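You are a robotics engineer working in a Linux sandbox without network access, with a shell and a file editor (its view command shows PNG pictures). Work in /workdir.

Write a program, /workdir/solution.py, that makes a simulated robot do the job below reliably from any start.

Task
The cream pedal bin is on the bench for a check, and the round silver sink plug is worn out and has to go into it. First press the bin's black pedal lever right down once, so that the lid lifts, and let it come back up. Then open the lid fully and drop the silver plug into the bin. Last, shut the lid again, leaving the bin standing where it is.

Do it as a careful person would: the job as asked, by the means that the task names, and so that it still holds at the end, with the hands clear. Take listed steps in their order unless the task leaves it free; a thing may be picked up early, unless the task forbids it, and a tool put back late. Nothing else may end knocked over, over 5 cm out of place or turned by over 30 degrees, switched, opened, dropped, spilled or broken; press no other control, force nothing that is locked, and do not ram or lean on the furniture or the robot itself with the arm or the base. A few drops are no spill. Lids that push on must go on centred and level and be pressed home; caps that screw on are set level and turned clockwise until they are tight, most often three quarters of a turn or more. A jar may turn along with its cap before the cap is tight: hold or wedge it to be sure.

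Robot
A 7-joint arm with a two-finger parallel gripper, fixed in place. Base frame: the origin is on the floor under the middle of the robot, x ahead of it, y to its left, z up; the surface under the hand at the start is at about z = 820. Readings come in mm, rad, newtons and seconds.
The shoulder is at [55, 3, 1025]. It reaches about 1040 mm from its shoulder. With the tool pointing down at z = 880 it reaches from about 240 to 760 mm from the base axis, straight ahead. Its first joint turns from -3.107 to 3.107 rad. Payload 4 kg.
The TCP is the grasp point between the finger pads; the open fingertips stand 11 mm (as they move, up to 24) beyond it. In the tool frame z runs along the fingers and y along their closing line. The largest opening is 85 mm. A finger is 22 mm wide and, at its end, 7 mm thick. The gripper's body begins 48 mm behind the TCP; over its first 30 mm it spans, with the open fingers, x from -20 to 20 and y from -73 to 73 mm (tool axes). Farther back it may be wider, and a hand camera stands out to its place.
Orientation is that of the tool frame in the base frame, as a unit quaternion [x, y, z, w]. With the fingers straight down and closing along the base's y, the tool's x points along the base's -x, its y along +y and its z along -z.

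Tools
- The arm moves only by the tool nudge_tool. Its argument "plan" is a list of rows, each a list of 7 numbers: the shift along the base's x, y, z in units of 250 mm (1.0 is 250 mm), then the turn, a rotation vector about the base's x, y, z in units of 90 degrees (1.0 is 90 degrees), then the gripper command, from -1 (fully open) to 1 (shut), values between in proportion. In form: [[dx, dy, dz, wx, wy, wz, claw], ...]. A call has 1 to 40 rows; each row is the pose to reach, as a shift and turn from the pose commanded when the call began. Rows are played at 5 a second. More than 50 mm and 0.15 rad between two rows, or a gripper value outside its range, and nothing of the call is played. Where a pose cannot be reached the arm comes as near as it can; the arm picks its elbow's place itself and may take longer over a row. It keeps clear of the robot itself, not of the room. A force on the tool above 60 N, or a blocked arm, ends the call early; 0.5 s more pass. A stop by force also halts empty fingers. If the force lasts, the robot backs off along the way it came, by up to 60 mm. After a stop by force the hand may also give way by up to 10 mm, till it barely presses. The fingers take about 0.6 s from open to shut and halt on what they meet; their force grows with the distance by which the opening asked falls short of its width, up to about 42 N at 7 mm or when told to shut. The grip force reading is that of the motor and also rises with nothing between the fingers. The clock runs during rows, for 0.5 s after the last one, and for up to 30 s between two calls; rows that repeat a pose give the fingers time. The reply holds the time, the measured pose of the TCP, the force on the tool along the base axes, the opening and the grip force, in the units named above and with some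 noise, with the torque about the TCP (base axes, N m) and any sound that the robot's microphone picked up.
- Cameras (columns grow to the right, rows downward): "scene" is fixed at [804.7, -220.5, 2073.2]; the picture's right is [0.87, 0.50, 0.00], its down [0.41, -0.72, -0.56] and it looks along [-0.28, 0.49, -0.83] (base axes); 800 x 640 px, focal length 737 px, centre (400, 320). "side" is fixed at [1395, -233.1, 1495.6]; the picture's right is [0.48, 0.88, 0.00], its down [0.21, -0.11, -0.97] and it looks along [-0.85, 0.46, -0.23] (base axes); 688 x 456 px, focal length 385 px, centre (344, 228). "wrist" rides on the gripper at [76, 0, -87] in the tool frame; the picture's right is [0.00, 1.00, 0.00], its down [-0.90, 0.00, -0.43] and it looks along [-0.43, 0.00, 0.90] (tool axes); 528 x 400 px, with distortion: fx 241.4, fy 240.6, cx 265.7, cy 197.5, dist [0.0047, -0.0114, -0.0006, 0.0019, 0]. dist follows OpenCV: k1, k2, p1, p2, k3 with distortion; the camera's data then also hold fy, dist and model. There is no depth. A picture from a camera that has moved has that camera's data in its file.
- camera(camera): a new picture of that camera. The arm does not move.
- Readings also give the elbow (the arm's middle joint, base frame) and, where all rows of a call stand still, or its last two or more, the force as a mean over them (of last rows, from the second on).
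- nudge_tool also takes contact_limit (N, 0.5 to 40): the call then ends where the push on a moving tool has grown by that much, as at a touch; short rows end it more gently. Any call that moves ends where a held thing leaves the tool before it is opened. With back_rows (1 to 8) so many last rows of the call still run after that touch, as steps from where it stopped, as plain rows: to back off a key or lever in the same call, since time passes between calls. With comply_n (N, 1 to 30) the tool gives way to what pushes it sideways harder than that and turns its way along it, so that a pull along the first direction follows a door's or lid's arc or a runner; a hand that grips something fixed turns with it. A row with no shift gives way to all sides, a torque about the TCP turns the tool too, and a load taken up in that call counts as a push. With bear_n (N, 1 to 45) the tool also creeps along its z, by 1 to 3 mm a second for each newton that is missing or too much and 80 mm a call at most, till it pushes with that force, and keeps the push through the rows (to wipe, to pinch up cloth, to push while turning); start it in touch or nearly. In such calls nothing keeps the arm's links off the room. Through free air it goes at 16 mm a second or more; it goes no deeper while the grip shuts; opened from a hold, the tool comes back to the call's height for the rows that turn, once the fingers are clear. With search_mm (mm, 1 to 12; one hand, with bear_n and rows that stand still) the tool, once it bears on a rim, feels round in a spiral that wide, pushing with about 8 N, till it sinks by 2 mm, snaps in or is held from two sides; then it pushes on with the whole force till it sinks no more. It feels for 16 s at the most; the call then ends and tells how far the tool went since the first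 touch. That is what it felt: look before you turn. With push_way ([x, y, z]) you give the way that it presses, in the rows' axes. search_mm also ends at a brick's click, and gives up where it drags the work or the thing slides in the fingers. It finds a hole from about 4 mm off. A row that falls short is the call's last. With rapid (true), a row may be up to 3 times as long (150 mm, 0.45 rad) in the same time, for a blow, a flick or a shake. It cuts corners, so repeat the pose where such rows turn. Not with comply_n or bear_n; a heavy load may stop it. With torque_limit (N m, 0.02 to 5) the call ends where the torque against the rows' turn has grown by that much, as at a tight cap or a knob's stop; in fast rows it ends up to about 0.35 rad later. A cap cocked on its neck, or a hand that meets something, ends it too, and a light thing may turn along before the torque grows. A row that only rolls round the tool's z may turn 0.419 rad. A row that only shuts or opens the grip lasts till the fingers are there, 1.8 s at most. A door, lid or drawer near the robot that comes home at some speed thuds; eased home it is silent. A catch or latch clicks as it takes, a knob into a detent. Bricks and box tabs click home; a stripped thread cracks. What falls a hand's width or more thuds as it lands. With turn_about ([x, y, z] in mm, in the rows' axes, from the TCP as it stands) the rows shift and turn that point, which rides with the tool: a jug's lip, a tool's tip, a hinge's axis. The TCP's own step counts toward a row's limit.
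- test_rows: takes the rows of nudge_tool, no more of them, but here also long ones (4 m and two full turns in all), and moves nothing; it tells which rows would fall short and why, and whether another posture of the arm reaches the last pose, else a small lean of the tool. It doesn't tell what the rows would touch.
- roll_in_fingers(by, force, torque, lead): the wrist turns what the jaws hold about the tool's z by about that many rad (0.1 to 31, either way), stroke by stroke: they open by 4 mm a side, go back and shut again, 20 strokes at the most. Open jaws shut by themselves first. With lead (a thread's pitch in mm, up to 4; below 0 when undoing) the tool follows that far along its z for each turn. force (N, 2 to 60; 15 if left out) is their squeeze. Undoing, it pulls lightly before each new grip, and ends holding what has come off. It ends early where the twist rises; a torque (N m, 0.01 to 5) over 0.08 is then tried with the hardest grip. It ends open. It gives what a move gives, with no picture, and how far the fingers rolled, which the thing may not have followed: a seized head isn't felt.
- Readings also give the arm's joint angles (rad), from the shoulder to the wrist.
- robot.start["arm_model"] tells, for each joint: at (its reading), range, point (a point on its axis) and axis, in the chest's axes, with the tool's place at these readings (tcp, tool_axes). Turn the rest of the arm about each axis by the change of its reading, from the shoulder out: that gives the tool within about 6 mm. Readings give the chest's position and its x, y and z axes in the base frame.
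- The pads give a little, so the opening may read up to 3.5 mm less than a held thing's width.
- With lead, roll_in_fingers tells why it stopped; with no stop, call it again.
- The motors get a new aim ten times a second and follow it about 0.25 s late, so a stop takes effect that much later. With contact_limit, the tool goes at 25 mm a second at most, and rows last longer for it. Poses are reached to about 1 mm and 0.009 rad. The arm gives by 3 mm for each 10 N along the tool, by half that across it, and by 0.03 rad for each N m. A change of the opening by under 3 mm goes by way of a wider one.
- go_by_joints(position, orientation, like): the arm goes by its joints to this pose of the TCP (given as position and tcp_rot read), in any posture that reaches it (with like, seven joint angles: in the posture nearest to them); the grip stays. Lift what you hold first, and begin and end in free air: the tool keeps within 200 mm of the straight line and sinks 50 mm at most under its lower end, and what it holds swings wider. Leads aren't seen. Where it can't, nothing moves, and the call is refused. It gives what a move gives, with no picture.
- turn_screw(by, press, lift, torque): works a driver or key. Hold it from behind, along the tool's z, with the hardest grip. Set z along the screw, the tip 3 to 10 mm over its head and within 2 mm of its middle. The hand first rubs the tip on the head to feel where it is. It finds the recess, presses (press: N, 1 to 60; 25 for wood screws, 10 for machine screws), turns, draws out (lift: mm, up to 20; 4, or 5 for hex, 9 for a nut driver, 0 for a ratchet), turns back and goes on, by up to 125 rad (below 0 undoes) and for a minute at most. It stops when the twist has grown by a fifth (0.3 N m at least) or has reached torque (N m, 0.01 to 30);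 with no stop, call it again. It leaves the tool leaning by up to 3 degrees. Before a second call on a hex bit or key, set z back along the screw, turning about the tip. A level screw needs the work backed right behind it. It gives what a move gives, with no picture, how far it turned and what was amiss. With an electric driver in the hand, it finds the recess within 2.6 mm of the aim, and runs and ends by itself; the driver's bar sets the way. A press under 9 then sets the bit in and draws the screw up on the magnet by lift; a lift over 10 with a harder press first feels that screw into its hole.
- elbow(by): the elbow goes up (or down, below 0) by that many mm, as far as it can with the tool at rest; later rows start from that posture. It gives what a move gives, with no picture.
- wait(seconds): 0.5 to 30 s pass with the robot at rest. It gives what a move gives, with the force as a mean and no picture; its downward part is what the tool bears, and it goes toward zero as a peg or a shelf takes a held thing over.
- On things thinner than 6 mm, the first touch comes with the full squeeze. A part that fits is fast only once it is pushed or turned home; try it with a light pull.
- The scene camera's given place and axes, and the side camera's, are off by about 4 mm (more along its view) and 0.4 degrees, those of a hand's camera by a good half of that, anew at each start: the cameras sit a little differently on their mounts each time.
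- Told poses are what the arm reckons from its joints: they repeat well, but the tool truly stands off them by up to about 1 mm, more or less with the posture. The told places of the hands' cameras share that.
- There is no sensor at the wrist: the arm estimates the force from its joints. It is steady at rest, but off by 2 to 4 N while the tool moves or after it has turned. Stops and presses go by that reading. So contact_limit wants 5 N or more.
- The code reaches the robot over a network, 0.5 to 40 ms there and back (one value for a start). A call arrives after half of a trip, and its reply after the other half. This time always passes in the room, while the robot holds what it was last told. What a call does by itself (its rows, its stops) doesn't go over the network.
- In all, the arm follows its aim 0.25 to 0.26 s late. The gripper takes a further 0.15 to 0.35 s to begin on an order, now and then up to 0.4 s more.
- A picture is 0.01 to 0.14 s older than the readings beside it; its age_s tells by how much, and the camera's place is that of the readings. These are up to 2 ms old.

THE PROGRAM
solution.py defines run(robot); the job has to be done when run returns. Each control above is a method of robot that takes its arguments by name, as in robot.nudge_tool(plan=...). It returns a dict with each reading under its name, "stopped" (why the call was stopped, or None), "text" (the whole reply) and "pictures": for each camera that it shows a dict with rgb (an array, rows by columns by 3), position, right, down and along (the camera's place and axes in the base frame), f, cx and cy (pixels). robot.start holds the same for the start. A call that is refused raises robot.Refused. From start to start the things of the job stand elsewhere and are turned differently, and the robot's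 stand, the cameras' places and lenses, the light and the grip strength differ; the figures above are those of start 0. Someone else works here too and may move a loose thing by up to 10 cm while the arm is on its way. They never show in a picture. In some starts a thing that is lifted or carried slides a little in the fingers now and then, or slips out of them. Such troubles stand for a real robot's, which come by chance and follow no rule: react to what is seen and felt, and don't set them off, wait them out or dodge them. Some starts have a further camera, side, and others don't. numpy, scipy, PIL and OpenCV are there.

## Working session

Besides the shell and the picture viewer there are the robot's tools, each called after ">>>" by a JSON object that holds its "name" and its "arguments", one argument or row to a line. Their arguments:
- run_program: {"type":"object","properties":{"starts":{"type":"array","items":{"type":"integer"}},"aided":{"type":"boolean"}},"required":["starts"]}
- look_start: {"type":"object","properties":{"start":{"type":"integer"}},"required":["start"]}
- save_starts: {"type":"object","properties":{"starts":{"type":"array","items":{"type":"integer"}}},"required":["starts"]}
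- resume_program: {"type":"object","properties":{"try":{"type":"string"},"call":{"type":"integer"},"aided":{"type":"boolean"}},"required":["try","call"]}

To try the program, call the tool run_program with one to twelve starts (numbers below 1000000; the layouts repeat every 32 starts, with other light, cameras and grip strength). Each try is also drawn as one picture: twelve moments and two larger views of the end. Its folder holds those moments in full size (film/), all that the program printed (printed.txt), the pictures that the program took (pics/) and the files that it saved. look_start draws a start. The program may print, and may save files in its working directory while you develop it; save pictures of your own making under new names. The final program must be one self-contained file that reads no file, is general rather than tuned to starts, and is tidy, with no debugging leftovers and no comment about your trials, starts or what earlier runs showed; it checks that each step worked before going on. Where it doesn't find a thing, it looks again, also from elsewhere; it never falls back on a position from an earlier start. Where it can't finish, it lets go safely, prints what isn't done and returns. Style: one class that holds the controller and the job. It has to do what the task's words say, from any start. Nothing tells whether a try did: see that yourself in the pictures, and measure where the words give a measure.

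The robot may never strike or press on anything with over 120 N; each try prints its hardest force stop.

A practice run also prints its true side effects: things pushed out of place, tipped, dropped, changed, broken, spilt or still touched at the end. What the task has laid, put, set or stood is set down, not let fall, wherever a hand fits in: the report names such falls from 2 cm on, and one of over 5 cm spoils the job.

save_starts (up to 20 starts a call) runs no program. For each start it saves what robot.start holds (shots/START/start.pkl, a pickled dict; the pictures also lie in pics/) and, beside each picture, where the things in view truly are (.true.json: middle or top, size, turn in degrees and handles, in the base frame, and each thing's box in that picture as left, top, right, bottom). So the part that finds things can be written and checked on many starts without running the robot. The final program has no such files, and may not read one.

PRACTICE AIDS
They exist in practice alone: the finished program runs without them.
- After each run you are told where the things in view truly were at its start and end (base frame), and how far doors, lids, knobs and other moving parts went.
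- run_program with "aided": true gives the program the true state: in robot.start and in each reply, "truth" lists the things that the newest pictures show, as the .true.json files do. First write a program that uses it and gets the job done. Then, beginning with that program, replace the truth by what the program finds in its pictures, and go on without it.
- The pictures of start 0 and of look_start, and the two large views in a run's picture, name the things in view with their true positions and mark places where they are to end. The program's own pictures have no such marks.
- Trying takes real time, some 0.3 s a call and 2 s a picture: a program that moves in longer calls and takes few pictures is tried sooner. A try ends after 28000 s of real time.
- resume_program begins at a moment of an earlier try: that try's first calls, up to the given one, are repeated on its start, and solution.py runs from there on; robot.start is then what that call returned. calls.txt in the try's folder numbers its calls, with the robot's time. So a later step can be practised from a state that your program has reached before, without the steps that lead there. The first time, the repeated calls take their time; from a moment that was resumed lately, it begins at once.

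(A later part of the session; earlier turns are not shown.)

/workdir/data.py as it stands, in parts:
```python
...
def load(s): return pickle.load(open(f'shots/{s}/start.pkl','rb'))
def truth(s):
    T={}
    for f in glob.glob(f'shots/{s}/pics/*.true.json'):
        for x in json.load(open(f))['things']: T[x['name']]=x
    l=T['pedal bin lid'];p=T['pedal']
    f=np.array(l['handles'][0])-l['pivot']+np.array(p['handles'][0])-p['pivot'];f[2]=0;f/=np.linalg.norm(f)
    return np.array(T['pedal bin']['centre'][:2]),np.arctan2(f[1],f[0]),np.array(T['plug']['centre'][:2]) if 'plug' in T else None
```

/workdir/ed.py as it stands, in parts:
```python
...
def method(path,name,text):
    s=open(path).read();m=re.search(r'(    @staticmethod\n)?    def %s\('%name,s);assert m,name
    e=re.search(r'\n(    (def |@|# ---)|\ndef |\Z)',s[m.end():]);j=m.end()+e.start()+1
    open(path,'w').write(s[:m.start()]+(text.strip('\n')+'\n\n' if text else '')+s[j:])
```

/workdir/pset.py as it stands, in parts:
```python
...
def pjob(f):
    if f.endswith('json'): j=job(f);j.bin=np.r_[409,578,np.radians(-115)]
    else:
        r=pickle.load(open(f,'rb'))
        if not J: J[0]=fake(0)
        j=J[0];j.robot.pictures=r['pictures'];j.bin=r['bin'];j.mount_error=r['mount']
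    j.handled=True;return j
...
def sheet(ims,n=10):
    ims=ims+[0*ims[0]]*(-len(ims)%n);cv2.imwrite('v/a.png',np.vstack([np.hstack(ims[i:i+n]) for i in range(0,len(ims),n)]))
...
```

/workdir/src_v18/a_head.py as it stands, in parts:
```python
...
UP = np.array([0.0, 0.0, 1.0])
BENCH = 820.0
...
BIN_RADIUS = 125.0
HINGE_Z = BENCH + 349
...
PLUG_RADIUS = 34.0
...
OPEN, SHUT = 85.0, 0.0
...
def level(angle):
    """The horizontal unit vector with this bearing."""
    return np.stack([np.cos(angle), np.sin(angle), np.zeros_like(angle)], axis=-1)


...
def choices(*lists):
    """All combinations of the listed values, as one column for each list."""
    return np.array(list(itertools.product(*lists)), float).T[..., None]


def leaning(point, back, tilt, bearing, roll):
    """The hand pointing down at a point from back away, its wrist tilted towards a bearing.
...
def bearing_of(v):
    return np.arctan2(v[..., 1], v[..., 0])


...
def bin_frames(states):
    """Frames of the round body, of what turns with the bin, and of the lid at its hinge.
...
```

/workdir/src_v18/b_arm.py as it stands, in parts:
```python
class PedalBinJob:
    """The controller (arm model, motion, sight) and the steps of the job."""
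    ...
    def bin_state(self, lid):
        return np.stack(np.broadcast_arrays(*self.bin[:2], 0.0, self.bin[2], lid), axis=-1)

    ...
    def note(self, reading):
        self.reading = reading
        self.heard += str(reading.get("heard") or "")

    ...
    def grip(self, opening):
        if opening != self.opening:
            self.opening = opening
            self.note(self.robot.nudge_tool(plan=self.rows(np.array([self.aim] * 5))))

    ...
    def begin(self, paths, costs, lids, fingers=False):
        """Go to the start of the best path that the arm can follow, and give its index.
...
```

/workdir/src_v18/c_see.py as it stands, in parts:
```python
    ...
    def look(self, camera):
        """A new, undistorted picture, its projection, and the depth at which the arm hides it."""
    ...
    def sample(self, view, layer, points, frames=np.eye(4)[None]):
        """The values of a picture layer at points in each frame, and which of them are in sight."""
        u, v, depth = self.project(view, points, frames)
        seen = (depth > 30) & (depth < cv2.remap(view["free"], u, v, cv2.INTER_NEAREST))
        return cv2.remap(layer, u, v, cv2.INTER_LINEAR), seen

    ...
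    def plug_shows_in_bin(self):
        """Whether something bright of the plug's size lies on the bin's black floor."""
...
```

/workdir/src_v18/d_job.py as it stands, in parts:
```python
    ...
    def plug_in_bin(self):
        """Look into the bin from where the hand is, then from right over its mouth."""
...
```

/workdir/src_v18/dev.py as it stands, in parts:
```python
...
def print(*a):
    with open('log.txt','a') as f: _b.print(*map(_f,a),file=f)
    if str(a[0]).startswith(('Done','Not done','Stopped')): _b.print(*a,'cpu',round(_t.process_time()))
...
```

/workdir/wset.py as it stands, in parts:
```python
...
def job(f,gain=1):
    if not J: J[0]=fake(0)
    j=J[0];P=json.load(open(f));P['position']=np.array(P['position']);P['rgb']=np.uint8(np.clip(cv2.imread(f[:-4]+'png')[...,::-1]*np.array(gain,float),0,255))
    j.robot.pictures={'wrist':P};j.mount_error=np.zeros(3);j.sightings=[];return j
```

```bash
cd /workdir && cat src/dev.py; cat base.py; cat fake.py | head -60; cat t39.py; cat x_drop.py; cat ed.py
```

```text
import pickle as _pk, builtins as _b, time as _t
np.set_printoptions(suppress=True,precision=2,linewidth=200)
def _f(x):
    if isinstance(x,dict) and 'evidence' in x: return 'ev %.0f len %.0f share %.2f %s'%(x['evidence'],x['length'],x['share'],np.round(x['state']*[1,1,1,57.296,57.296],1).tolist())
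    return x
def print(*a):
    with open('log.txt','a') as f: _b.print(*map(_f,a),file=f)
    if str(a[0]).startswith(('Done','Not done','Stopped')): _b.print(*a,'cpu',round(_t.process_time()))
_note=PedalBinJob.note
def note(self,r):
    _note(self,r);T={x['name']:x for x in r.get('truth') or []};self.T.update(T)
    print('  ',r['time'],r['position'],'F',r.get('mean force',r['ft_force']),'w',r['width'],'q',np.round(r['joint angles'],2).tolist(),('STOP '+r['stopped'][:120]) if r['stopped'] else '',r.get('heard',''),[(v.get('now',v['centre'])) for k,v in T.items() if k in('pedal bin lid','pedal bin','plug')] or '', [l for l in r['text'].split('\n') if 'short' in l] or '')
PedalBinJob.note=note;PedalBinJob.T={}
class _Spy:
    def __init__(s,robot): s._r=robot;s.n=0
    def __getattr__(s,k): return getattr(s._r,k)
    def camera(s,camera):
        r=s._r.camera(camera=camera);s.n+=1;j=s.job
        import sys;tag=sys._getframe(2).f_code.co_name
        _pk.dump(dict(r,reading={k:v for k,v in j.reading.items() if k!='pictures'},T=dict(j.T),bin=j.bin,lid=j.lid,mount=j.mount_error),open(f'p{s.n:02d}_{camera}_{tag}.pkl','wb'));print('pic',s.n,camera,tag);return r
def run(robot):
    _pk.dump(dict(robot.start),open('start.pkl','wb'))
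    spy=_Spy(robot);spy.job=PedalBinJob(spy);spy.job.run()
import numpy as np, pickle, time
from scipy.spatial.transform import Rotation as Rot
UP=np.array([0,0,1.])
def unit(v): v=np.asarray(v,float); return v/np.linalg.norm(v)
def frame(z,xh):
    z=unit(z);x=unit(xh-z*(xh@z));return np.column_stack([x,np.cross(z,x),z])
class B:
    def __init__(s,robot):
        s.robot=robot;s.r=robot.start;s.claw=-1;s.n=0
        s.T={x['name']:x for x in robot.start.get('truth',[])}
    @property
    def p(s): return np.array(s.r['position'])
    @property
    def R(s): return Rot.from_quat(s.r['tcp_rot']).as_matrix()
    def log(s,tag,r=None):
        r={**s.r,**(r or {})}
        T={x['name']:x for x in r.get('truth',[]) or []}
        print(tag,r['time'],r['position'],'F',r['ft_force'],'w',r['width'],'q',np.round(r['joint angles'],2).tolist(),r['stopped'] or '',r.get('heard',''),[(v.get('now',v['centre'])) for k,v in T.items() if k in('pedal','pedal bin lid','plug','pedal bin')])
    def path(s,poses,claw=None,step=40,turn=.13,hold=0,**kw):
        if claw is not None: s.claw=claw
        p0,R0=s.p,s.R;pts=[];a,A=p0,R0
        for b,Bm in poses:
            w=Rot.from_matrix(Bm@A.T).as_rotvec()
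            n=max(1,int(np.ceil(max(np.linalg.norm(b-a)/step,np.linalg.norm(w)/turn))))
            pts+=[(a+(b-a)*k/n,Rot.from_rotvec(w*k/n).as_matrix()@A) for k in range(1,n+1)]
            a,A=b,Bm
        pts+=[pts[-1]]*hold
        for i in range(0,len(pts),20):
            rows=[[*((p-p0)/250),*(Rot.from_matrix(R@R0.T).as_rotvec()/(np.pi/2)),s.claw] for p,R in pts[i:i+20]]
            s.r=s.robot.nudge_tool(plan=[[float(x) for x in r] for r in rows],**kw)
            if s.r['stopped']: break
            p0,R0=s.p,s.R
        return s.r
    def go(s,p,R=None,**kw): return s.path([(np.array(p,float),s.R if R is None else R)],**kw)
    def pic(s,cam,tag=''):
        r=s.robot.camera(camera=cam);s.n+=1
        pickle.dump(r,open(f'p{s.n:02d}_{cam}_{tag}.pkl','wb'));s.log('pic '+tag,r);return r
    def bin(s):
        T=s.T;l=T['pedal bin lid'];p=T['pedal']
        f=np.array(l['handles'][0])-l['pivot']+np.array(p['handles'][0])-p['pivot'];f[2]=0
        c=np.array(T['pedal bin']['centre']);c[2]=0
        return c,unit(f)
def rodr(a,t):
    K=np.array([[0,-a[2],a[1]],[a[2],0,-a[0]],[-a[1],a[0],0]]);return np.eye(3)+np.sin(t)*K+(1-np.cos(t))*K@K
class Arm:
    def __init__(s,st):
        m=st['arm_model'];A=np.array(st['chest axes']).T;o=np.array(st['chest position'])
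        s.at=np.array(m['at']);s.lo,s.hi=np.array(m['range']).T
        s.pt=np.array(m['point'])@A.T+o;s.ax=np.array([unit(A@a) for a in m['axis']])
        s.tcp=A@m['tcp']+o;s.R=Rot.from_matrix(A@np.array(m['tool_axes']).T).as_matrix()
    def fk(s,q):
        R=np.eye(3);t=np.zeros(3);P=[];X=[]
        for i in range(7):
            P.append(R@s.pt[i]+t);X.append(R@s.ax[i])
            R=R@rodr(s.ax[i],q[i]-s.at[i]);t=P[-1]-R@s.pt[i]
        return R@s.tcp+t,R@s.R,np.array(P),np.array(X)
    def ik(s,p,R,q,it=60):
        q=np.array(q,float)
        for _ in range(it):
            a,A,P,X=s.fk(q);e=np.r_[(p-a)/300,Rot.from_matrix(R@A.T).as_rotvec()]
            if np.linalg.norm(e)<1e-3: return q
            J=np.vstack([np.cross(X,a-P).T/300,X.T]);d=J.T@np.linalg.solve(J@J.T+1e-3*np.eye(6),e)
            q=np.clip(q+d*min(1,.4/abs(d).max()),s.lo+.1,s.hi-.1)
"""offline: feed saved pictures to the job"""
import types,data,glob,pickle,re,numpy as np,cv2,time,sys
exec(''.join(open(f'src/{n}.py').read() for n in('a_head','b_arm','c_see','d_job')))
np.set_printoptions(suppress=True,precision=1,linewidth=200)
import builtins
def print(*a):
    if not(a and str(a[0]) in("match_plug","find_bin","check_bin","see_lid","route","inside")): builtins.print(*a)
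def fake(s,pictures=None,reading=None,side=True):
    st=data.load(s)
    if not side: st['pictures'].pop('side')
    r=types.SimpleNamespace(start=st);j=PedalBinJob(r);j.reading=reading or st
    r.pictures=pictures or st['pictures']
    r.camera=lambda camera:{'pictures':r.pictures};r.wait=lambda seconds:j.reading
    return j
def true_state(T):
    l=T['pedal bin lid'];p=T['pedal']
    f=np.array(l['handles'][0])-l['pivot'] if l['now']<5 else 0
    f=f+np.array(p['handles'][0])-p['pivot']
    return np.array([*T['pedal bin']['centre'][:2],0,np.arctan2(f[1],f[0]),np.radians(l['now'])])
def run_pics(pattern):
    for f in sorted(glob.glob(pattern)):
        r=pickle.load(open(f,'rb'));T=dict(r['T']);T.update({x['name']:x for x in r.get('truth') or []})
        s=int(re.search(r'start(\d+)',f).group(1))
        yield f,fake(s if s<20 else 0,r['pictures'],r['reading']),T
def err(a,b):
    d=a-b;d[3:]=np.degrees((d[3:]+np.pi)%(2*np.pi)-np.pi);return d
def show(m): return 'ev %4.0f len %4.0f share %.2f'%(m['evidence'],m['length'],m['share'])
def draw(j,view,model,state,k=1,im=None):
    if im is None: im=cv2.resize(np.uint8(np.clip(view['rgb'][...,::-1]*125,0,255)),None,fx=k,fy=k,interpolation=cv2.INTER_CUBIC)
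    fr=model[0](state)
    for frame,tone,mid,ang,l in j.outline(view,model,state):
        for u,v,d,a in zip(*j.project(view,mid,fr[frame]),ang):
            c=(np.array([u,v])+.5)*k-.5;t=np.array([-np.sin(a),np.cos(a)])*2
            if d>30 and abs(c).max()<1e4: cv2.line(im,tuple(np.int32((c-t)*16)),tuple(np.int32((c+t)*16)),(255,0,0) if tone=='cream' else(0,0,255),1,cv2.LINE_AA,4)
    return im
from pset import *
from multiprocessing import Pool
def upright():
    out=[]
    for d in sorted(glob.glob('runs/0*_start*')):
        n=int(d[5:8]);s=int(d.split('start')[1])
        if n not in(19,20,27,28,29,31,32,33,36,37): continue
        fs=[f for f in sorted(glob.glob(d+'/pics/*wrist.json'))[2:] if json.load(open(f))['position'][2]<1150][:2]
        out+=[(f,s) for f in fs]
    return out
def up(a):
    f,s=a;j=job(f);c,b,p=data.truth(1024+s%32);j.bin=np.r_[c,b];j.handled=False
    if p is None: p=data.truth(1056+s%32)[2]
    q=j.plug_near(np.r_[p,0,0,0]);best=j.best;view=j.look('wrist');other=false=false0=0
    if q is not None:
        ms=[j.narrow(view,PLUG_UNDERSIDE,m['state'],[1,1,0,1,1]) for m in j.search(view,PLUG_UNDERSIDE,[[*q[:2],0,*r] for r in OVERTURNED],3,[8,8,0,0,0])[:4]];other=max(m['evidence'] for m in ms)
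        e=q[:2]+110*level(np.random.default_rng(s).uniform(0,7))[:2]
        j.match_plug(view,[PLUG_TOP,PLUG_UNDERSIDE],[e],(999,1),.2,e);false=j.best
    return f[5:-11],q,best,other,false
def over(a):
    f,c=a;j=pjob(f);q=j.plug_near(np.r_[c[:2],0,0,0]);return f[5:-11],None if q is None else (round(np.linalg.norm(q[:2]-c[:2])),round(np.degrees(q[4]))),round(j.best+20)
if __name__=='__main__':
    with Pool(2) as P: O=P.map(over,pitems());U=P.map(up,upright())
    print('over',len(O),'missed',[o for o in O if o[1] is None or o[1][1]<90],sorted(o[2] for o in O)[:6],sorted(o[1][1] for o in O if o[1]))
    print('up',len(U),'missed',[u[0] for u in U if u[1] is None],'as overturned',[(u[0],round(u[2])) for u in U if u[1] is not None and u[1][4]])
    G=[u for u in U if u[1] is not None];print('ev',sorted(round(u[2]) for u in G)[:8],'margin',sorted(round(u[2]-u[3]+20) for u in G)[:10],'empty',sorted((round(u[4]+20),u[0]) for u in G)[-6:])
_carry=PedalBinJob.carry_plug
def carry(self):
    self.drops=getattr(self,'drops',0)+1
    if self.drops>1: return _carry(self)
    turn=np.radians(choices([0,-30,30,-60,60,-90,90]))[0];p=np.r_[self.aim[:2,3],BENCH+110]
    P=leaning(p,0,np.radians(93),bearing_of(self.shoulder-p)+turn,0)
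    print('DROP',self.begin(P,0*turn[:,0],self.lid));self.grip(OPEN);self.note(self.robot.wait(seconds=2))
    self.move(shifted(self.aim,80*UP))
PedalBinJob.carry_plug=carry
PedalBinJob.press_pedal=lambda self:None
PedalBinJob.shut_lid=lambda self:None
import re
def sub(path,old,new,n=1):
    s=open(path).read();assert s.count(old)>=1,old;assert n==0 or s.count(old)==n,(s.count(old),old);open(path,'w').write(s.replace(old,new))
def method(path,name,text):
    s=open(path).read();m=re.search(r'(    @staticmethod\n)?    def %s\('%name,s);assert m,name
    e=re.search(r'\n(    (def |@|# ---)|\ndef |\Z)',s[m.end():]);j=m.end()+e.start()+1
    open(path,'w').write(s[:m.start()]+(text.strip('\n')+'\n\n' if text else '')+s[j:])
```

```bash
cd /workdir && ls runs/*/p*plug_shows_in_bin.pkl; grep -n "plug_shows_in_bin" -A16 src/c_see.py; cat pset.py
```

```text
runs/011_start9/p19_wrist_plug_shows_in_bin.pkl
runs/012_start32/p16_wrist_plug_shows_in_bin.pkl
runs/012_start38/p15_wrist_plug_shows_in_bin.pkl
runs/012_start40/p12_wrist_plug_shows_in_bin.pkl
runs/012_start42/p12_wrist_plug_shows_in_bin.pkl
runs/012_start43/p12_wrist_plug_shows_in_bin.pkl
runs/012_start43/p13_wrist_plug_shows_in_bin.pkl
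runs/012_start43/p17_wrist_plug_shows_in_bin.pkl
runs/012_start44/p12_wrist_plug_shows_in_bin.pkl
runs/013_start34/p42_wrist_plug_shows_in_bin.pkl
runs/013_start34/p43_wrist_plug_shows_in_bin.pkl
runs/016_start66/p13_wrist_plug_shows_in_bin.pkl
runs/016_start72/p13_wrist_plug_shows_in_bin.pkl
runs/016_start72/p14_wrist_plug_shows_in_bin.pkl
runs/016_start72/p46_wrist_plug_shows_in_bin.pkl
runs/016_start72/p47_wrist_plug_shows_in_bin.pkl
runs/016_start80/p10_wrist_plug_shows_in_bin.pkl
runs/016_start82/p39_wrist_plug_shows_in_bin.pkl
runs/016_start82/p40_wrist_plug_shows_in_bin.pkl
runs/017_start70/p39_wrist_plug_shows_in_bin.pkl
runs/017_start70/p40_wrist_plug_shows_in_bin.pkl
runs/017_start76/p38_wrist_plug_shows_in_bin.pkl
runs/017_start76/p39_wrist_plug_shows_in_bin.pkl
runs/018_start67/p38_wrist_plug_shows_in_bin.pkl
runs/018_start67/p39_wrist_plug_shows_in_bin.pkl
runs/027_start23/p42_wrist_plug_shows_in_bin.pkl
runs/027_start23/p43_wrist_plug_shows_in_bin.pkl
runs/038_start1093/p38_wrist_plug_shows_in_bin.pkl
runs/038_start1093/p39_wrist_plug_shows_in_bin.pkl
315:    def plug_shows_in_bin(self):
316-        """Whether something bright of the plug's size lies on the bin's black floor."""
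317-        view = self.look("wrist")
318-        grid = choices(range(-110, 111, 4), range(-110, 111, 4), [0]).T[0]
319-        floor = grid[np.linalg.norm(grid, axis=1) < 110] + [*self.bin[:2], BENCH + 35]
320-        rays = view["eye"] - floor
321-        mouth = floor + rays * (HINGE_Z - floor[:, 2:]) / rays[:, 2:]
322-        colours, seen = self.sample(view, view["rgb"], floor)
323-        seen &= np.linalg.norm(mouth[:, :2] - self.bin[:2], axis=1) < BIN_RADIUS - 15
324-        grey = colours[seen].mean(axis=1)
325-        print("inside", len(grey), len(grey) and [np.percentile(grey, [30, 85, 92, 98]), (grey > 2 * np.percentile(grey, 30) + 0.25).sum() * 16])  #DEV
326-        return len(grey) > 0 and 16 * (grey > 2 * np.percentile(grey, 30) + 0.25).sum() > 2000
327-
328-    # ---------------------------------------------------------------- looking round
329-
330-    def go_to_lookout(self, bearing, radius, tilt):
331-        """Raise the hand at about this radius from the robot, tilted out by so many degrees."""
"""near pictures of overturned plugs (with truth)"""
from wset import *
def pitems():
    out=[]
    for f in sorted(glob.glob('runs/*/p*plug_near.pkl')):
        r=pickle.load(open(f,'rb'));T={x['name']:x for x in r.get('truth') or []}
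        if 'plug' in T and T['plug']['centre'][2]>834.5: out.append((f,np.array(T['plug']['centre'])))
    return out+[('runs/037_start1023/pics/%03d_wrist.json'%n,np.r_[187.,673,837]) for n in(96,102,106,132)]
def pjob(f):
    if f.endswith('json'): j=job(f);j.bin=np.r_[409,578,np.radians(-115)]
    else:
        r=pickle.load(open(f,'rb'))
        if not J: J[0]=fake(0)
        j=J[0];j.robot.pictures=r['pictures'];j.bin=r['bin'];j.mount_error=r['mount']
    j.handled=True;return j
def crop(j,view,state,c,n=150,model=None):
    u,v,d=j.project(view,c[None]);im=draw(j,view,model or PLUG_UNDERSIDE,state,3) if state is not None else cv2.resize(np.uint8(np.clip(view['rgb'][...,::-1]*125,0,255)),None,fx=3,fy=3)
    w=int(3*100*241/d[0]);return cv2.resize(cv2.getRectSubPix(im,(w,w),(int(u[0]*3),int(v[0]*3))),(n,n),interpolation=cv2.INTER_AREA)
def sheet(ims,n=10):
    ims=ims+[0*ims[0]]*(-len(ims)%n);cv2.imwrite('v/a.png',np.vstack([np.hstack(ims[i:i+n]) for i in range(0,len(ims),n)]))
if __name__=='__main__':
    I=pitems();print(len(I),[f[5:22] for f,_ in I][::3]);ims=[]
    for f,c in I:
        j=pjob(f);ims.append(crop(j,j.look('wrist'),None,c,120))
    sheet(ims,12)
```

```bash
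cd /workdir && cat wset.py; cat data.py; grep -h "^inside" runs/*/log.txt
```

```text
"""all wrist pictures of the bin from whole runs, with true state"""
from fake import *
import json
def items():
    out=[]
    for d in sorted(glob.glob('runs/0*_start*')):
        n=int(d[5:8]);s=int(d.split('start')[1])
        if n not in(12,19,20,27,28,29,31,32,33) or s==1079: continue
        c,b,_=data.truth(1024+s%32);fs=sorted(glob.glob(d+'/pics/*wrist.json'))[1:];opened=False
        for i,f in enumerate(fs):
            k=json.load(open(f));z=k['position'][2]
            if i and (z<1200 or k['along'][2]<-.85): continue
            kind='check'
            if z>1400 and not opened: opened=True;kind='lid'
            last=i==len(fs)-1 and s!=3026 and opened
            out.append((f,np.array([*c,0,b,LID_STOP*(opened and not last)]),'lid' if last else kind))
    return out
J={}
def job(f,gain=1):
    if not J: J[0]=fake(0)
    j=J[0];P=json.load(open(f));P['position']=np.array(P['position']);P['rgb']=np.uint8(np.clip(cv2.imread(f[:-4]+'png')[...,::-1]*np.array(gain,float),0,255))
    j.robot.pictures={'wrist':P};j.mount_error=np.zeros(3);j.sightings=[];return j
import pickle,json,glob,numpy as np
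def starts(): return sorted(int(x.split('/')[1]) for x in glob.glob('shots/*'))
def load(s): return pickle.load(open(f'shots/{s}/start.pkl','rb'))
def truth(s):
    T={}
    for f in glob.glob(f'shots/{s}/pics/*.true.json'):
        for x in json.load(open(f))['things']: T[x['name']]=x
    l=T['pedal bin lid'];p=T['pedal']
    f=np.array(l['handles'][0])-l['pivot']+np.array(p['handles'][0])-p['pivot'];f[2]=0;f/=np.linalg.norm(f)
    return np.array(T['pedal bin']['centre'][:2]),np.arctan2(f[1],f[0]),np.array(T['plug']['centre'][:2]) if 'plug' in T else None
inside 2348 [array([0.2 , 0.42, 1.21, 2.53]), np.int64(4016)]
inside 2348 [array([0.18, 0.36, 1.22, 2.45]), np.int64(3984)]
inside 2348 [array([0.12, 0.38, 1.52, 2.38]), np.int64(4448)]
inside 2348 [array([0.14, 0.42, 1.05, 2.52]), np.int64(4240)]
inside 2348 [array([0.08, 0.29, 1.12, 2.52]), np.int64(4528)]
inside 2348 [array([0.2 , 0.41, 0.44, 0.83]), np.int64(848)]
inside 2348 [array([0.2 , 0.42, 0.46, 0.99]), np.int64(880)]
inside 2348 [array([0.19, 0.44, 1.21, 2.4 ]), np.int64(4000)]
inside 2348 [array([0.15, 0.4 , 1.26, 2.27]), np.int64(4160)]
inside 0 0
inside 2348 [array([0.08, 0.2 , 0.22, 0.28]), np.int64(240)]
inside 2310 [array([0.17, 0.34, 0.95, 2.39]), np.int64(3840)]
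inside 2348 [array([0.15, 0.44, 0.49, 1.23]), np.int64(1184)]
inside 2348 [array([0.16, 0.45, 0.49, 1.27]), np.int64(1248)]
inside 0 0
inside 2348 [array([0.18, 0.48, 0.51, 1.1 ]), np.int64(1104)]
inside 2348 [array([0.07, 0.19, 0.77, 1.85]), np.int64(4336)]
inside 0 0
inside 2348 [array([0.2 , 0.37, 0.41, 0.88]), np.int64(880)]
inside 0 0
inside 2348 [array([0.13, 0.27, 0.31, 0.49]), np.int64(752)]
inside 0 0
inside 2348 [array([0.22, 0.44, 0.47, 1.09]), np.int64(848)]
inside 0 0
inside 2348 [array([0.06, 0.16, 0.18, 0.37]), np.int64(736)]
inside 0 0
inside 2348 [array([0.43, 0.67, 0.72, 1.42]), np.int64(944)]
inside 0 0
inside 2348 [array([0.17, 0.32, 0.34, 1.22]), np.int64(944)]
```

```bash
cd /workdir && cat > t40.py <<'E'
from pset import *
def floor_img(j,view):
    grid = choices(range(-128, 129, 2), range(-128, 129, 2), [0]).T[0]
    f=level(j.bin[2]);R=np.array([f,np.cross(UP,f),UP])
    floor = grid@R + [*j.bin[:2], BENCH + 35]
    rays = view["eye"] - floor
    mouth = floor + rays * (HINGE_Z - floor[:, 2:]) / rays[:, 2:]
    colours, seen = j.sample(view, view["rgb"], floor)
    ok = seen & (np.linalg.norm(mouth[:, :2] - j.bin[:2], axis=1) < BIN_RADIUS - 15)&(np.linalg.norm(grid,axis=1)<110)
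    grey=colours[ok].mean(axis=1)
    im=np.uint8(np.clip(colours[0,:,::-1]*110,0,255));im[~ok[0]]=im[~ok[0]]*[.5,.2,.2]+[60,0,0]
    n=4*(grey > 2 * np.percentile(grey, 30) + 0.25).sum() if len(grey) else 0
    im=cv2.resize(im.reshape(129,129,3),(200,200));cv2.putText(im,str(n),(2,14),0,.5,(0,255,255));return im,ok.sum()
if __name__=='__main__':
    ims=[]
    j=job('runs/039_start5045/pics/070_wrist.json');c,b,_=data.truth(1024+5045%32);j.bin=np.r_[c,b];ims.append(floor_img(j,j.look('wrist'))[0])
    for f in sorted(glob.glob('runs/*/p*plug_shows_in_bin.pkl')):
        try:j=pjob(f)
        except KeyError: continue
        im,n=floor_img(j,j.look('wrist'))
        if n: ims.append(im)
    sheet(ims,6)
E
python t40.py
```

```text
(no output)
```

View /workdir/v/a.png

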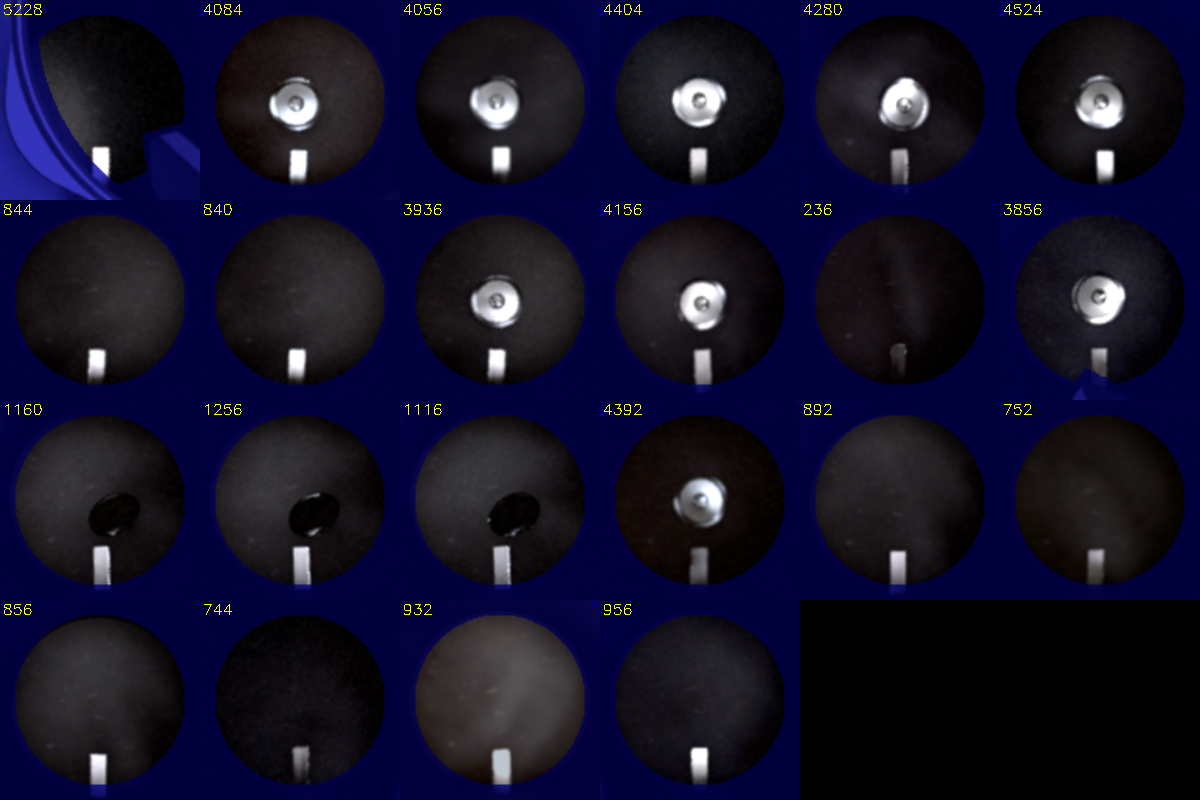

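```bash
cd /workdir && cat > e1.py <<'E'
from ed import *
method('src/c_see.py','plug_shows_in_bin','''
    def plug_shows_in_bin(self):
        """Whether a patch of the plug's size stands out from the sheen of the bin's black floor.

        The plug may mirror the light or the dark wall. The pedal's bright link is left out.
        """
        view = self.look("wrist")
        grid = choices(range(-114, 115, 4), range(-114, 115, 4), [0]).T[0]
        link = (grid[:, 0] > 50) & (abs(grid[:, 1]) < 22)
        body = bin_frames(self.bin_state(0.0))[1]
        floor = grid[(np.linalg.norm(grid, axis=1) < 115) & ~link] @ body[:3, :3].T
        floor += body[:3, 3] + 35 * UP
        rays = view["eye"] - floor
        mouth = floor + rays * (HINGE_Z - floor[:, 2:]) / rays[:, 2:]
        colours, seen = self.sample(view, view["rgb"], floor)
        seen &= np.linalg.norm(mouth[:, :2] - self.bin[:2], axis=1) < BIN_RADIUS - 15
        places, grey = floor[seen[0]], np.log(colours[seen].mean(axis=1) + 0.1)
        gaps = np.linalg.norm(places - places[:, None], axis=-1)
        odd = abs(grey - [np.median(grey[gap < 2 * PLUG_RADIUS]) for gap in gaps]) > 0.45
        self.best = 16 * (odd & (gaps < PLUG_RADIUS)).sum(axis=1).max(initial=0)  #DEV
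        print("inside", len(grey), self.best)  #DEV
        return 16 * (odd & (gaps < PLUG_RADIUS)).sum(axis=1).max(initial=0) > 1200
''')
E
python e1.py
cat > x_inside.py <<'E'
_rng=np.random.default_rng()
def _somewhere(self,lo,hi):
    for _ in range(6):
        c=np.r_[self.bin[:2],HINGE_Z+_rng.uniform(70,110)];spot=c+_rng.uniform(lo,hi)*level(self.bin[2]+_rng.uniform(-1.9,1.9))
        tilt,turn=np.radians(choices([0,10,20,30,40,50],[0,-30,30,-60,60,-90,90,180]))
        P=leaning(spot,25,tilt,bearing_of(self.shoulder-spot),turn)
        if self.begin(P,_rng.uniform(0,1.5,len(P)),self.lid,fingers=True) is not None: return True
_open=PedalBinJob.open_lid
def open_lid(self):
    _open(self)
    for _ in range(5):
        if _somewhere(self,40,175): self.plug_shows_in_bin()
def carry(self):
    _somewhere(self,45,100);self.grip(OPEN);self.note(self.robot.wait(seconds=1))
    self.plug_shows_in_bin()
    for _ in range(2):
        if _somewhere(self,40,175): self.plug_shows_in_bin()
    f=self.plug_shows_in_bin;self.plug_shows_in_bin=lambda:False;self.plug_in_bin();f();return True
PedalBinJob.open_lid=open_lid
PedalBinJob.carry_plug=carry
PedalBinJob.press_pedal=lambda self:None
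PedalBinJob.shut_lid=lambda self:None
E
sh mk.sh x_inside.py
```

```text
(no output)
```

>>> {"name": "run_program", "arguments": {
  "starts": [5045,1008,1105,1039,1004,1092,1027,1013,1015,1103,1056,72],
  "aided": true
}}

```text
start 5045: the program ran to its end; ended at 151 s after 86 calls; force stops 0; side effects: none; picture: runs/040_start5045/film.png
truly, at the start (base frame, mm): pedal middle [425.0, -222.0, 859.0], turned to -0.0 degrees (shut 0.0, open 6.0); pedal bin lid middle [516.0, -340.0, 1183.0], turned to -0.0 degrees (shut 0.0, open 94.0); plug middle [656.0, 31.0, 833.0], turned -94.0 degrees; pedal bin middle [516.0, -341.0, 992.0], turned -142.0 degrees
truly, at the end (base frame, mm): pedal middle [425.0, -222.0, 859.0], turned to -0.0 degrees (shut 0.0, open 6.0); pedal bin lid middle [606.0, -458.0, 1294.0], turned to 94.0 degrees (shut 0.0, open 94.0); plug middle [486.0, -291.0, 857.0], turned -94.0 degrees; pedal bin middle [516.0, -341.0, 992.0], turned -142.0 degrees
truly, parts that move: pedal turns from 0 (shut) to 6 (open) degrees: -0 at the start, -0 to -0 on the way, -0 at the end; pedal bin lid turns from 0 (shut) to 94 (open) degrees: -0 at the start, -0 to 94 on the way, 94 at the end; emergency stop slides from 0 (shut) to 8 (open) mm: 0 at the start, 0 to 0 on the way, 0 at the end; check scale tare button slides from 0 (shut) to 2 (open) mm: -0 at the start, -0 to -0 on the way, -0 at the end; spares drawer slides from 0 (shut) to 340 (open) mm: 0 at the start, 0 to 0 on the way, 0 at the end
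Done. cpu 25

start 1008: the program ran to its end; ended at 137 s after 86 calls; force stops 0; side effects: none; picture: runs/040_start1008/film.png
truly, at the start (base frame, mm): pedal middle [659.0, 225.0, 859.0], turned to -0.0 degrees (shut 0.0, open 6.0); pedal bin lid middle [776.0, 133.0, 1183.0], turned to -0.0 degrees (shut 0.0, open 94.0); plug middle [474.0, 315.0, 833.0], turned 37.0 degrees; pedal bin middle [777.0, 132.0, 992.0], turned -128.0 degrees; weed killer sachet middle [655.0, -221.0, 823.0], turned 13.0 degrees; sponge middle [650.0, -346.0, 836.0]; weed killer sachet middle [780.0, -216.0, 823.0], turned 7.0 degrees
truly, at the end (base frame, mm): pedal middle [659.0, 225.0, 859.0], turned to -0.0 degrees (shut 0.0, open 6.0); pedal bin lid middle [893.0, 40.0, 1294.0], turned to 94.0 degrees (shut 0.0, open 94.0); plug middle [720.0, 174.0, 857.0], turned 63.0 degrees; pedal bin middle [777.0, 132.0, 992.0], turned -128.0 degrees
truly, parts that move: pedal turns from 0 (shut) to 6 (open) degrees: -0 at the start, -0 to -0 on the way, -0 at the end; pedal bin lid turns from 0 (shut) to 94 (open) degrees: -0 at the start, -0 to 94 on the way, 94 at the end; check scale tare button slides from 0 (shut) to 2 (open) mm: -0 at the start, -0 to -0 on the way, -0 at the end; spares drawer slides from 0 (shut) to 340 (open) mm: 0 at the start, 0 to 0 on the way, 0 at the end
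Done. cpu 24

start 1105: the program ran to its end; ended at 156 s after 87 calls; force stops 0; side effects: none; picture: runs/040_start1105/film.png
truly, at the start (base frame, mm): pedal middle [658.0, 56.0, 859.0], turned to -0.0 degrees (shut 0.0, open 6.0); pedal bin lid middle [704.0, -86.0, 1183.0], turned to -0.0 degrees (shut 0.0, open 94.0); plug middle [298.0, 105.0, 833.0], turned 1.0 degrees; pedal bin middle [704.0, -87.0, 992.0], turned -162.0 degrees; spares drawer middle [412.0, 68.0, 701.0], slid to 0.0 (shut 0.0, open 340.0)
truly, at the end (base frame, mm): pedal middle [658.0, 56.0, 859.0], turned to -0.0 degrees (shut 0.0, open 6.0); pedal bin lid middle [749.0, -228.0, 1294.0], turned to 94.0 degrees (shut 0.0, open 94.0); plug middle [737.0, -15.0, 857.0], turned -48.0 degrees; pedal bin middle [704.0, -87.0, 992.0], turned -162.0 degrees
truly, parts that move: pedal turns from 0 (shut) to 6 (open) degrees: -0 at the start, -0 to -0 on the way, -0 at the end; pedal bin lid turns from 0 (shut) to 94 (open) degrees: -0 at the start, -0 to 94 on the way, 94 at the end; spares drawer slides from 0 (shut) to 340 (open) mm: 0 at the start, 0 to 0 on the way, 0 at the end; check scale tare button slides from 0 (shut) to 2 (open) mm: -0 at the start, -0 to -0 on the way, -0 at the end
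Done. cpu 25

start 1039: the program ran to its end; ended at 137 s after 86 calls; force stops 0; side effects: none; picture: runs/040_start1039/film.png
truly, at the start (base frame, mm): pedal middle [705.0, -274.0, 859.0], turned to -0.0 degrees (shut 0.0, open 6.0); pedal bin lid middle [793.0, -154.0, 1183.0], turned to -0.0 degrees (shut 0.0, open 94.0); plug middle [667.0, 221.0, 833.0], turned 168.0 degrees; pedal bin middle [794.0, -153.0, 992.0], turned -36.0 degrees
truly, at the end (base frame, mm): pedal middle [705.0, -274.0, 859.0], turned to -0.0 degrees (shut 0.0, open 6.0); pedal bin lid middle [882.0, -34.0, 1294.0], turned to 94.0 degrees (shut 0.0, open 94.0); plug middle [758.0, -119.0, 857.0], turned 112.0 degrees; pedal bin middle [794.0, -153.0, 992.0], turned -36.0 degrees
truly, parts that move: pedal turns from 0 (shut) to 6 (open) degrees: -0 at the start, -0 to -0 on the way, -0 at the end; pedal bin lid turns from 0 (shut) to 94 (open) degrees: -0 at the start, -0 to 94 on the way, 94 at the end; check scale tare button slides from 0 (shut) to 2 (open) mm: -0 at the start, -0 to -0 on the way, -0 at the end
Done. cpu 25

start 1004: the program ran to its end; ended at 137 s after 85 calls; force stops 0; side effects: none; picture: runs/040_start1004/film.png
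truly, at the start (base frame, mm): pedal middle [621.0, -169.0, 859.0], turned to -0.0 degrees (shut 0.0, open 6.0); pedal bin lid middle [652.0, -315.0, 1183.0], turned to -0.0 degrees (shut 0.0, open 94.0); plug middle [788.0, 119.0, 833.0], turned -163.0 degrees; pedal bin middle [653.0, -316.0, 992.0], turned -168.0 degrees
truly, at the end (base frame, mm): pedal middle [621.0, -169.0, 859.0], turned to -0.0 degrees (shut 0.0, open 6.0); pedal bin lid middle [683.0, -461.0, 1294.0], turned to 94.0 degrees (shut 0.0, open 94.0); plug middle [698.0, -300.0, 857.0], turned 152.0 degrees; pedal bin middle [653.0, -316.0, 992.0], turned -168.0 degrees
truly, parts that move: pedal turns from 0 (shut) to 6 (open) degrees: -0 at the start, -0 to -0 on the way, -0 at the end; pedal bin lid turns from 0 (shut) to 94 (open) degrees: -0 at the start, -0 to 94 on the way, 94 at the end; spares drawer slides from 0 (shut) to 340 (open) mm: 0 at the start, 0 to 0 on the way, 0 at the end
Done. cpu 25

start 1092: the program ran to its end; ended at 133 s after 83 calls; force stops 0; side effects: none; picture: runs/040_start1092/film.png
truly, at the start (base frame, mm): pedal middle [643.0, 39.0, 859.0], turned to -0.0 degrees (shut 0.0, open 6.0); pedal bin lid middle [791.0, 55.0, 1183.0], turned to -0.0 degrees (shut 0.0, open 94.0); plug middle [451.0, 250.0, 833.0], turned 3.0 degrees; pedal bin middle [792.0, 55.0, 992.0], turned -84.0 degrees
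truly, at the end (base frame, mm): pedal middle [643.0, 39.0, 859.0], turned to -0.0 degrees (shut 0.0, open 6.0); pedal bin lid middle [939.0, 71.0, 1294.0], turned to 94.0 degrees (shut 0.0, open 94.0); plug middle [531.0, 345.0, 837.0], turned -85.0 degrees; pedal bin middle [792.0, 55.0, 992.0], turned -84.0 degrees; yellow-capped suction cup middle [1030.0, -35.0, 921.0], turned -130.0 degrees
truly, parts that move: pedal turns from 0 (shut) to 6 (open) degrees: -0 at the start, -0 to -0 on the way, -0 at the end; pedal bin lid turns from 0 (shut) to 94 (open) degrees: -0 at the start, -0 to 94 on the way, 94 at the end; check scale tare button slides from 0 (shut) to 2 (open) mm: -0 at the start, -0 to -0 on the way, -0 at the end
Done. cpu 24

start 1027: the program ran to its end; ended at 149 s after 87 calls; force stops 0; side effects: none; picture: runs/040_start1027/film.png
truly, at the start (base frame, mm): pedal middle [774.0, -33.0, 859.0], turned to -0.0 degrees (shut 0.0, open 6.0); pedal bin lid middle [802.0, -179.0, 1183.0], turned to -0.0 degrees (shut 0.0, open 94.0); plug middle [455.0, 154.0, 833.0], turned -93.0 degrees; pedal bin middle [802.0, -180.0, 992.0], turned -169.0 degrees
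truly, at the end (base frame, mm): pedal middle [774.0, -33.0, 859.0], turned to -0.0 degrees (shut 0.0, open 6.0); pedal bin lid middle [830.0, -325.0, 1294.0], turned to 94.0 degrees (shut 0.0, open 94.0); plug middle [884.0, -192.0, 877.0], turned 124.0 degrees; pedal bin middle [802.0, -180.0, 992.0], turned -169.0 degrees
truly, parts that move: pedal turns from 0 (shut) to 6 (open) degrees: -0 at the start, -0 to -0 on the way, -0 at the end; pedal bin lid turns from 0 (shut) to 94 (open) degrees: -0 at the start, -0 to 94 on the way, 94 at the end; check scale tare button slides from 0 (shut) to 2 (open) mm: -0 at the start, -0 to -0 on the way, -0 at the end; emergency stop slides from 0 (shut) to 8 (open) mm: 0 at the start, 0 to 0 on the way, 0 at the end; belt stop button slides from 0 (shut) to 4 (open) mm: -0 at the start, -0 to -0 on the way, -0 at the end; belt direction switch turns from 0 (shut) to 60 (open) degrees: 0 at the start, 0 to 0 on the way, 0 at the end
Done. cpu 25

start 1013: the program ran to its end; ended at 142 s after 82 calls; force stops 0; side effects: none; picture: runs/040_start1013/film.png
truly, at the start (base frame, mm): pedal middle [425.0, -222.0, 859.0], turned to -0.0 degrees (shut 0.0, open 6.0); pedal bin lid middle [516.0, -340.0, 1183.0], turned to -0.0 degrees (shut 0.0, open 94.0); plug middle [656.0, 31.0, 833.0], turned -94.0 degrees; pedal bin middle [516.0, -341.0, 992.0], turned -142.0 degrees
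truly, at the end (base frame, mm): pedal middle [425.0, -222.0, 859.0], turned to -0.0 degrees (shut 0.0, open 6.0); pedal bin lid middle [606.0, -458.0, 1294.0], turned to 94.0 degrees (shut 0.0, open 94.0); plug middle [638.0, -32.0, 833.0], turned -121.0 degrees; pedal bin middle [516.0, -341.0, 992.0], turned -142.0 degrees
truly, parts that move: pedal turns from 0 (shut) to 6 (open) degrees: -0 at the start, -0 to -0 on the way, -0 at the end; pedal bin lid turns from 0 (shut) to 94 (open) degrees: -0 at the start, -0 to 94 on the way, 94 at the end; check scale tare button slides from 0 (shut) to 2 (open) mm: -0 at the start, -0 to -0 on the way, -0 at the end; emergency stop slides from 0 (shut) to 8 (open) mm: 0 at the start, 0 to 0 on the way, 0 at the end; spares drawer slides from 0 (shut) to 340 (open) mm: 0 at the start, 0 to 0 on the way, 0 at the end
Done. cpu 24

start 1015: the program ran to its end; ended at 152 s after 88 calls; force stops 0; side effects: none; picture: runs/040_start1015/film.png
truly, at the start (base frame, mm): pedal middle [388.0, -413.0, 859.0], turned to -0.0 degrees (shut 0.0, open 6.0); pedal bin lid middle [528.0, -465.0, 1183.0], turned to -0.0 degrees (shut 0.0, open 94.0); plug middle [751.0, -314.0, 833.0], turned -34.0 degrees; pedal bin middle [529.0, -465.0, 992.0], turned -110.0 degrees
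truly, at the end (base frame, mm): pedal middle [388.0, -413.0, 859.0], turned to -0.0 degrees (shut 0.0, open 6.0); pedal bin lid middle [668.0, -516.0, 1294.0], turned to 94.0 degrees (shut 0.0, open 94.0); plug middle [528.0, -403.0, 857.0], turned -68.0 degrees; pedal bin middle [529.0, -465.0, 992.0], turned -110.0 degrees
truly, parts that move: pedal turns from 0 (shut) to 6 (open) degrees: -0 at the start, -0 to -0 on the way, -0 at the end; pedal bin lid turns from 0 (shut) to 94 (open) degrees: -0 at the start, -0 to 94 on the way, 94 at the end; check scale tare button slides from 0 (shut) to 2 (open) mm: -0 at the start, -0 to -0 on the way, -0 at the end; spares drawer slides from 0 (shut) to 340 (open) mm: 0 at the start, 0 to 0 on the way, 0 at the end
Done. cpu 25

start 1103: the program ran to its end; ended at 132 s after 85 calls; force stops 0; side effects: none; picture: runs/040_start1103/film.png
truly, at the start (base frame, mm): pedal middle [705.0, -274.0, 859.0], turned to -0.0 degrees (shut 0.0, open 6.0); pedal bin lid middle [793.0, -154.0, 1183.0], turned to -0.0 degrees (shut 0.0, open 94.0); plug middle [667.0, 221.0, 833.0], turned 168.0 degrees; pedal bin middle [794.0, -153.0, 992.0], turned -36.0 degrees
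truly, at the end (base frame, mm): pedal middle [705.0, -274.0, 859.0], turned to -0.0 degrees (shut 0.0, open 6.0); pedal bin lid middle [882.0, -34.0, 1294.0], turned to 94.0 degrees (shut 0.0, open 94.0); plug middle [771.0, -176.0, 861.0], turned 116.0 degrees; pedal bin middle [794.0, -153.0, 992.0], turned -36.0 degrees
truly, parts that move: pedal turns from 0 (shut) to 6 (open) degrees: -0 at the start, -0 to -0 on the way, -0 at the end; pedal bin lid turns from 0 (shut) to 94 (open) degrees: -0 at the start, -0 to 94 on the way, 94 at the end; spares drawer slides from 0 (shut) to 340 (open) mm: 0 at the start, 0 to 0 on the way, 0 at the end; check scale tare button slides from 0 (shut) to 2 (open) mm: -0 at the start, -0 to -0 on the way, -0 at the end
Done. cpu 23

start 1056: the program ran to its end; ended at 148 s after 92 calls; force stops 0; side effects: none; picture: runs/040_start1056/film.png
truly, at the start (base frame, mm): pedal middle [663.0, 73.0, 859.0], turned to -0.0 degrees (shut 0.0, open 6.0); pedal bin lid middle [681.0, 221.0, 1183.0], turned to -0.0 degrees (shut 0.0, open 94.0); plug middle [502.0, 639.0, 833.0], turned -146.0 degrees; pedal bin middle [681.0, 222.0, 992.0], turned -7.0 degrees; weed killer sachet middle [655.0, -109.0, 823.0], turned 13.0 degrees; sponge middle [650.0, -234.0, 836.0]
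truly, at the end (base frame, mm): pedal middle [663.0, 73.0, 859.0], turned to -0.0 degrees (shut 0.0, open 6.0); pedal bin lid middle [699.0, 369.0, 1294.0], turned to 94.0 degrees (shut 0.0, open 94.0); plug middle [604.0, 174.0, 861.0], turned 26.0 degrees; pedal bin middle [681.0, 222.0, 992.0], turned -7.0 degrees
truly, parts that move: pedal turns from 0 (shut) to 6 (open) degrees: -0 at the start, -0 to -0 on the way, -0 at the end; pedal bin lid turns from 0 (shut) to 94 (open) degrees: -0 at the start, -0 to 94 on the way, 94 at the end; tool drawer slides from 0 (shut) to 340 (open) mm: 0 at the start, 0 to 0 on the way, 0 at the end; check scale tare button slides from 0 (shut) to 2 (open) mm: -0 at the start, -0 to -0 on the way, -0 at the end; emergency stop slides from 0 (shut) to 8 (open) mm: 0 at the start, 0 to 0 on the way, 0 at the end; belt stop button slides from 0 (shut) to 4 (open) mm: -0 at the start, -0 to -0 on the way, -0 at the end; count reset button slides from 0 (shut) to 4 (open) mm: -0 at the start, -0 to -0 on the way, -0 at the end; belt start button slides from 0 (shut) to 4 (open) mm: -0 at the start, -0 to -0 on the way, -0 at the end
Done. cpu 24

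start 72: the program ran to its end; ended at 160 s after 98 calls; force stops 0; side effects: none; picture: runs/040_start72/film.png
truly, at the start (base frame, mm): pedal middle [651.0, -22.0, 859.0], turned to -0.0 degrees (shut 0.0, open 6.0); pedal bin lid middle [683.0, -168.0, 1183.0], turned to -0.0 degrees (shut 0.0, open 94.0); plug middle [666.0, 222.0, 833.0], turned 176.0 degrees; pedal bin middle [683.0, -169.0, 992.0], turned -168.0 degrees
truly, at the end (base frame, mm): pedal middle [651.0, -22.0, 859.0], turned to -0.0 degrees (shut 0.0, open 6.0); pedal bin lid middle [714.0, -314.0, 1294.0], turned to 94.0 degrees (shut 0.0, open 94.0); plug middle [653.0, -188.0, 857.0], turned 165.0 degrees; pedal bin middle [683.0, -169.0, 992.0], turned -168.0 degrees
truly, parts that move: pedal turns from 0 (shut) to 6 (open) degrees: -0 at the start, -0 to -0 on the way, -0 at the end; pedal bin lid turns from 0 (shut) to 94 (open) degrees: -0 at the start, -0 to 94 on the way, 94 at the end; check scale tare button slides from 0 (shut) to 2 (open) mm: -0 at the start, -0 to -0 on the way, -0 at the end; emergency stop slides from 0 (shut) to 8 (open) mm: 0 at the start, 0 to 0 on the way, 0 at the end; spares drawer slides from 0 (shut) to 340 (open) mm: 0 at the start, 0 to 0 on the way, 0 at the end
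Done. cpu 27
```

```bash
cd /workdir && cat > t41.py <<'E'
from t40 import *
def inside_items():
    out=[('runs/039_start5045/pics/070_wrist.json',False)]
    for f in sorted(glob.glob('runs/*/p*plug_shows_in_bin.pkl')):
        r=pickle.load(open(f,'rb'))
        if 'bin' not in r or 'mount' not in r: continue
        d=f.split('/')[1];s=int(d.split('start')[1])
        if d[:3]=='040':
            fs=sorted(glob.glob(f'runs/{d}/p*.pkl'));last=max(g for g in fs if 'plug_near' in g)
            lab=f>last and s not in(1092,1013)
        else:
            lab=d in('012_start32','012_start38','012_start40','012_start42','012_start44','016_start66','016_start72','016_start80','011_start9') or (d=='012_start43' and 'p17' in f)
        out.append((f,lab))
    return out
def get(f):
    if f.endswith('json'): j=job(f);c,b,_=data.truth(1024+5045%32);j.bin=np.r_[c,b];return j
    return pjob(f)
if __name__=='__main__':
    R=[]
    for f,lab in inside_items():
        j=get(f);t=time.time();j.plug_shows_in_bin();dt=time.time()-t
        im,n=floor_img(j,j.look('wrist'))
        if n<200: continue
        im[:18,:70]=0;cv2.putText(im,'%d %s'%(j.best,'IN' if lab else '-'),(2,20),0,.7,(0,255,255),2)
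        R.append((lab,j.best,cv2.resize(im,(110,110),interpolation=cv2.INTER_AREA)))
    print(dt);print('empty',sorted(int(r[1]) for r in R if not r[0]));print('in',sorted(int(r[1]) for r in R if r[0]))
    R.sort(key=lambda r:(r[0],r[1]));sheet([r[2] for r in R],14)
E
python t41.py
```

```text
0.386141300201416
empty [0, 0, 0, 0, 0, 0, 16, 32, 32, 32, 32, 48, 48, 48, 48, 64, 64, 64, 64, 64, 112, 112, 144, 160, 160, 160, 176, 192, 208, 224, 240, 240, 272, 272, 288, 336, 352, 368, 368, 384, 416, 448, 512, 544, 624, 656, 672, 672, 672, 752, 768, 784, 816, 816, 992, 1008, 1040, 1056, 1088, 1104, 1200, 1232, 1296, 1296, 1344, 1408, 1408, 1664, 1696, 1728, 1728]
in [0, 0, 48, 64, 192, 336, 464, 528, 544, 688, 912, 1040, 1248, 1360, 1632, 1648, 1744, 1840, 1888, 1968, 1984, 2208, 2336, 2416, 2432, 2608, 2688, 2704, 2800, 2848, 2960, 2992, 3120, 3136, 3136, 3136, 3136, 3136, 3152, 3248, 3264, 3280, 3296, 3296, 3312, 3328, 3328, 3344, 3376, 3392, 3408, 3520]
```

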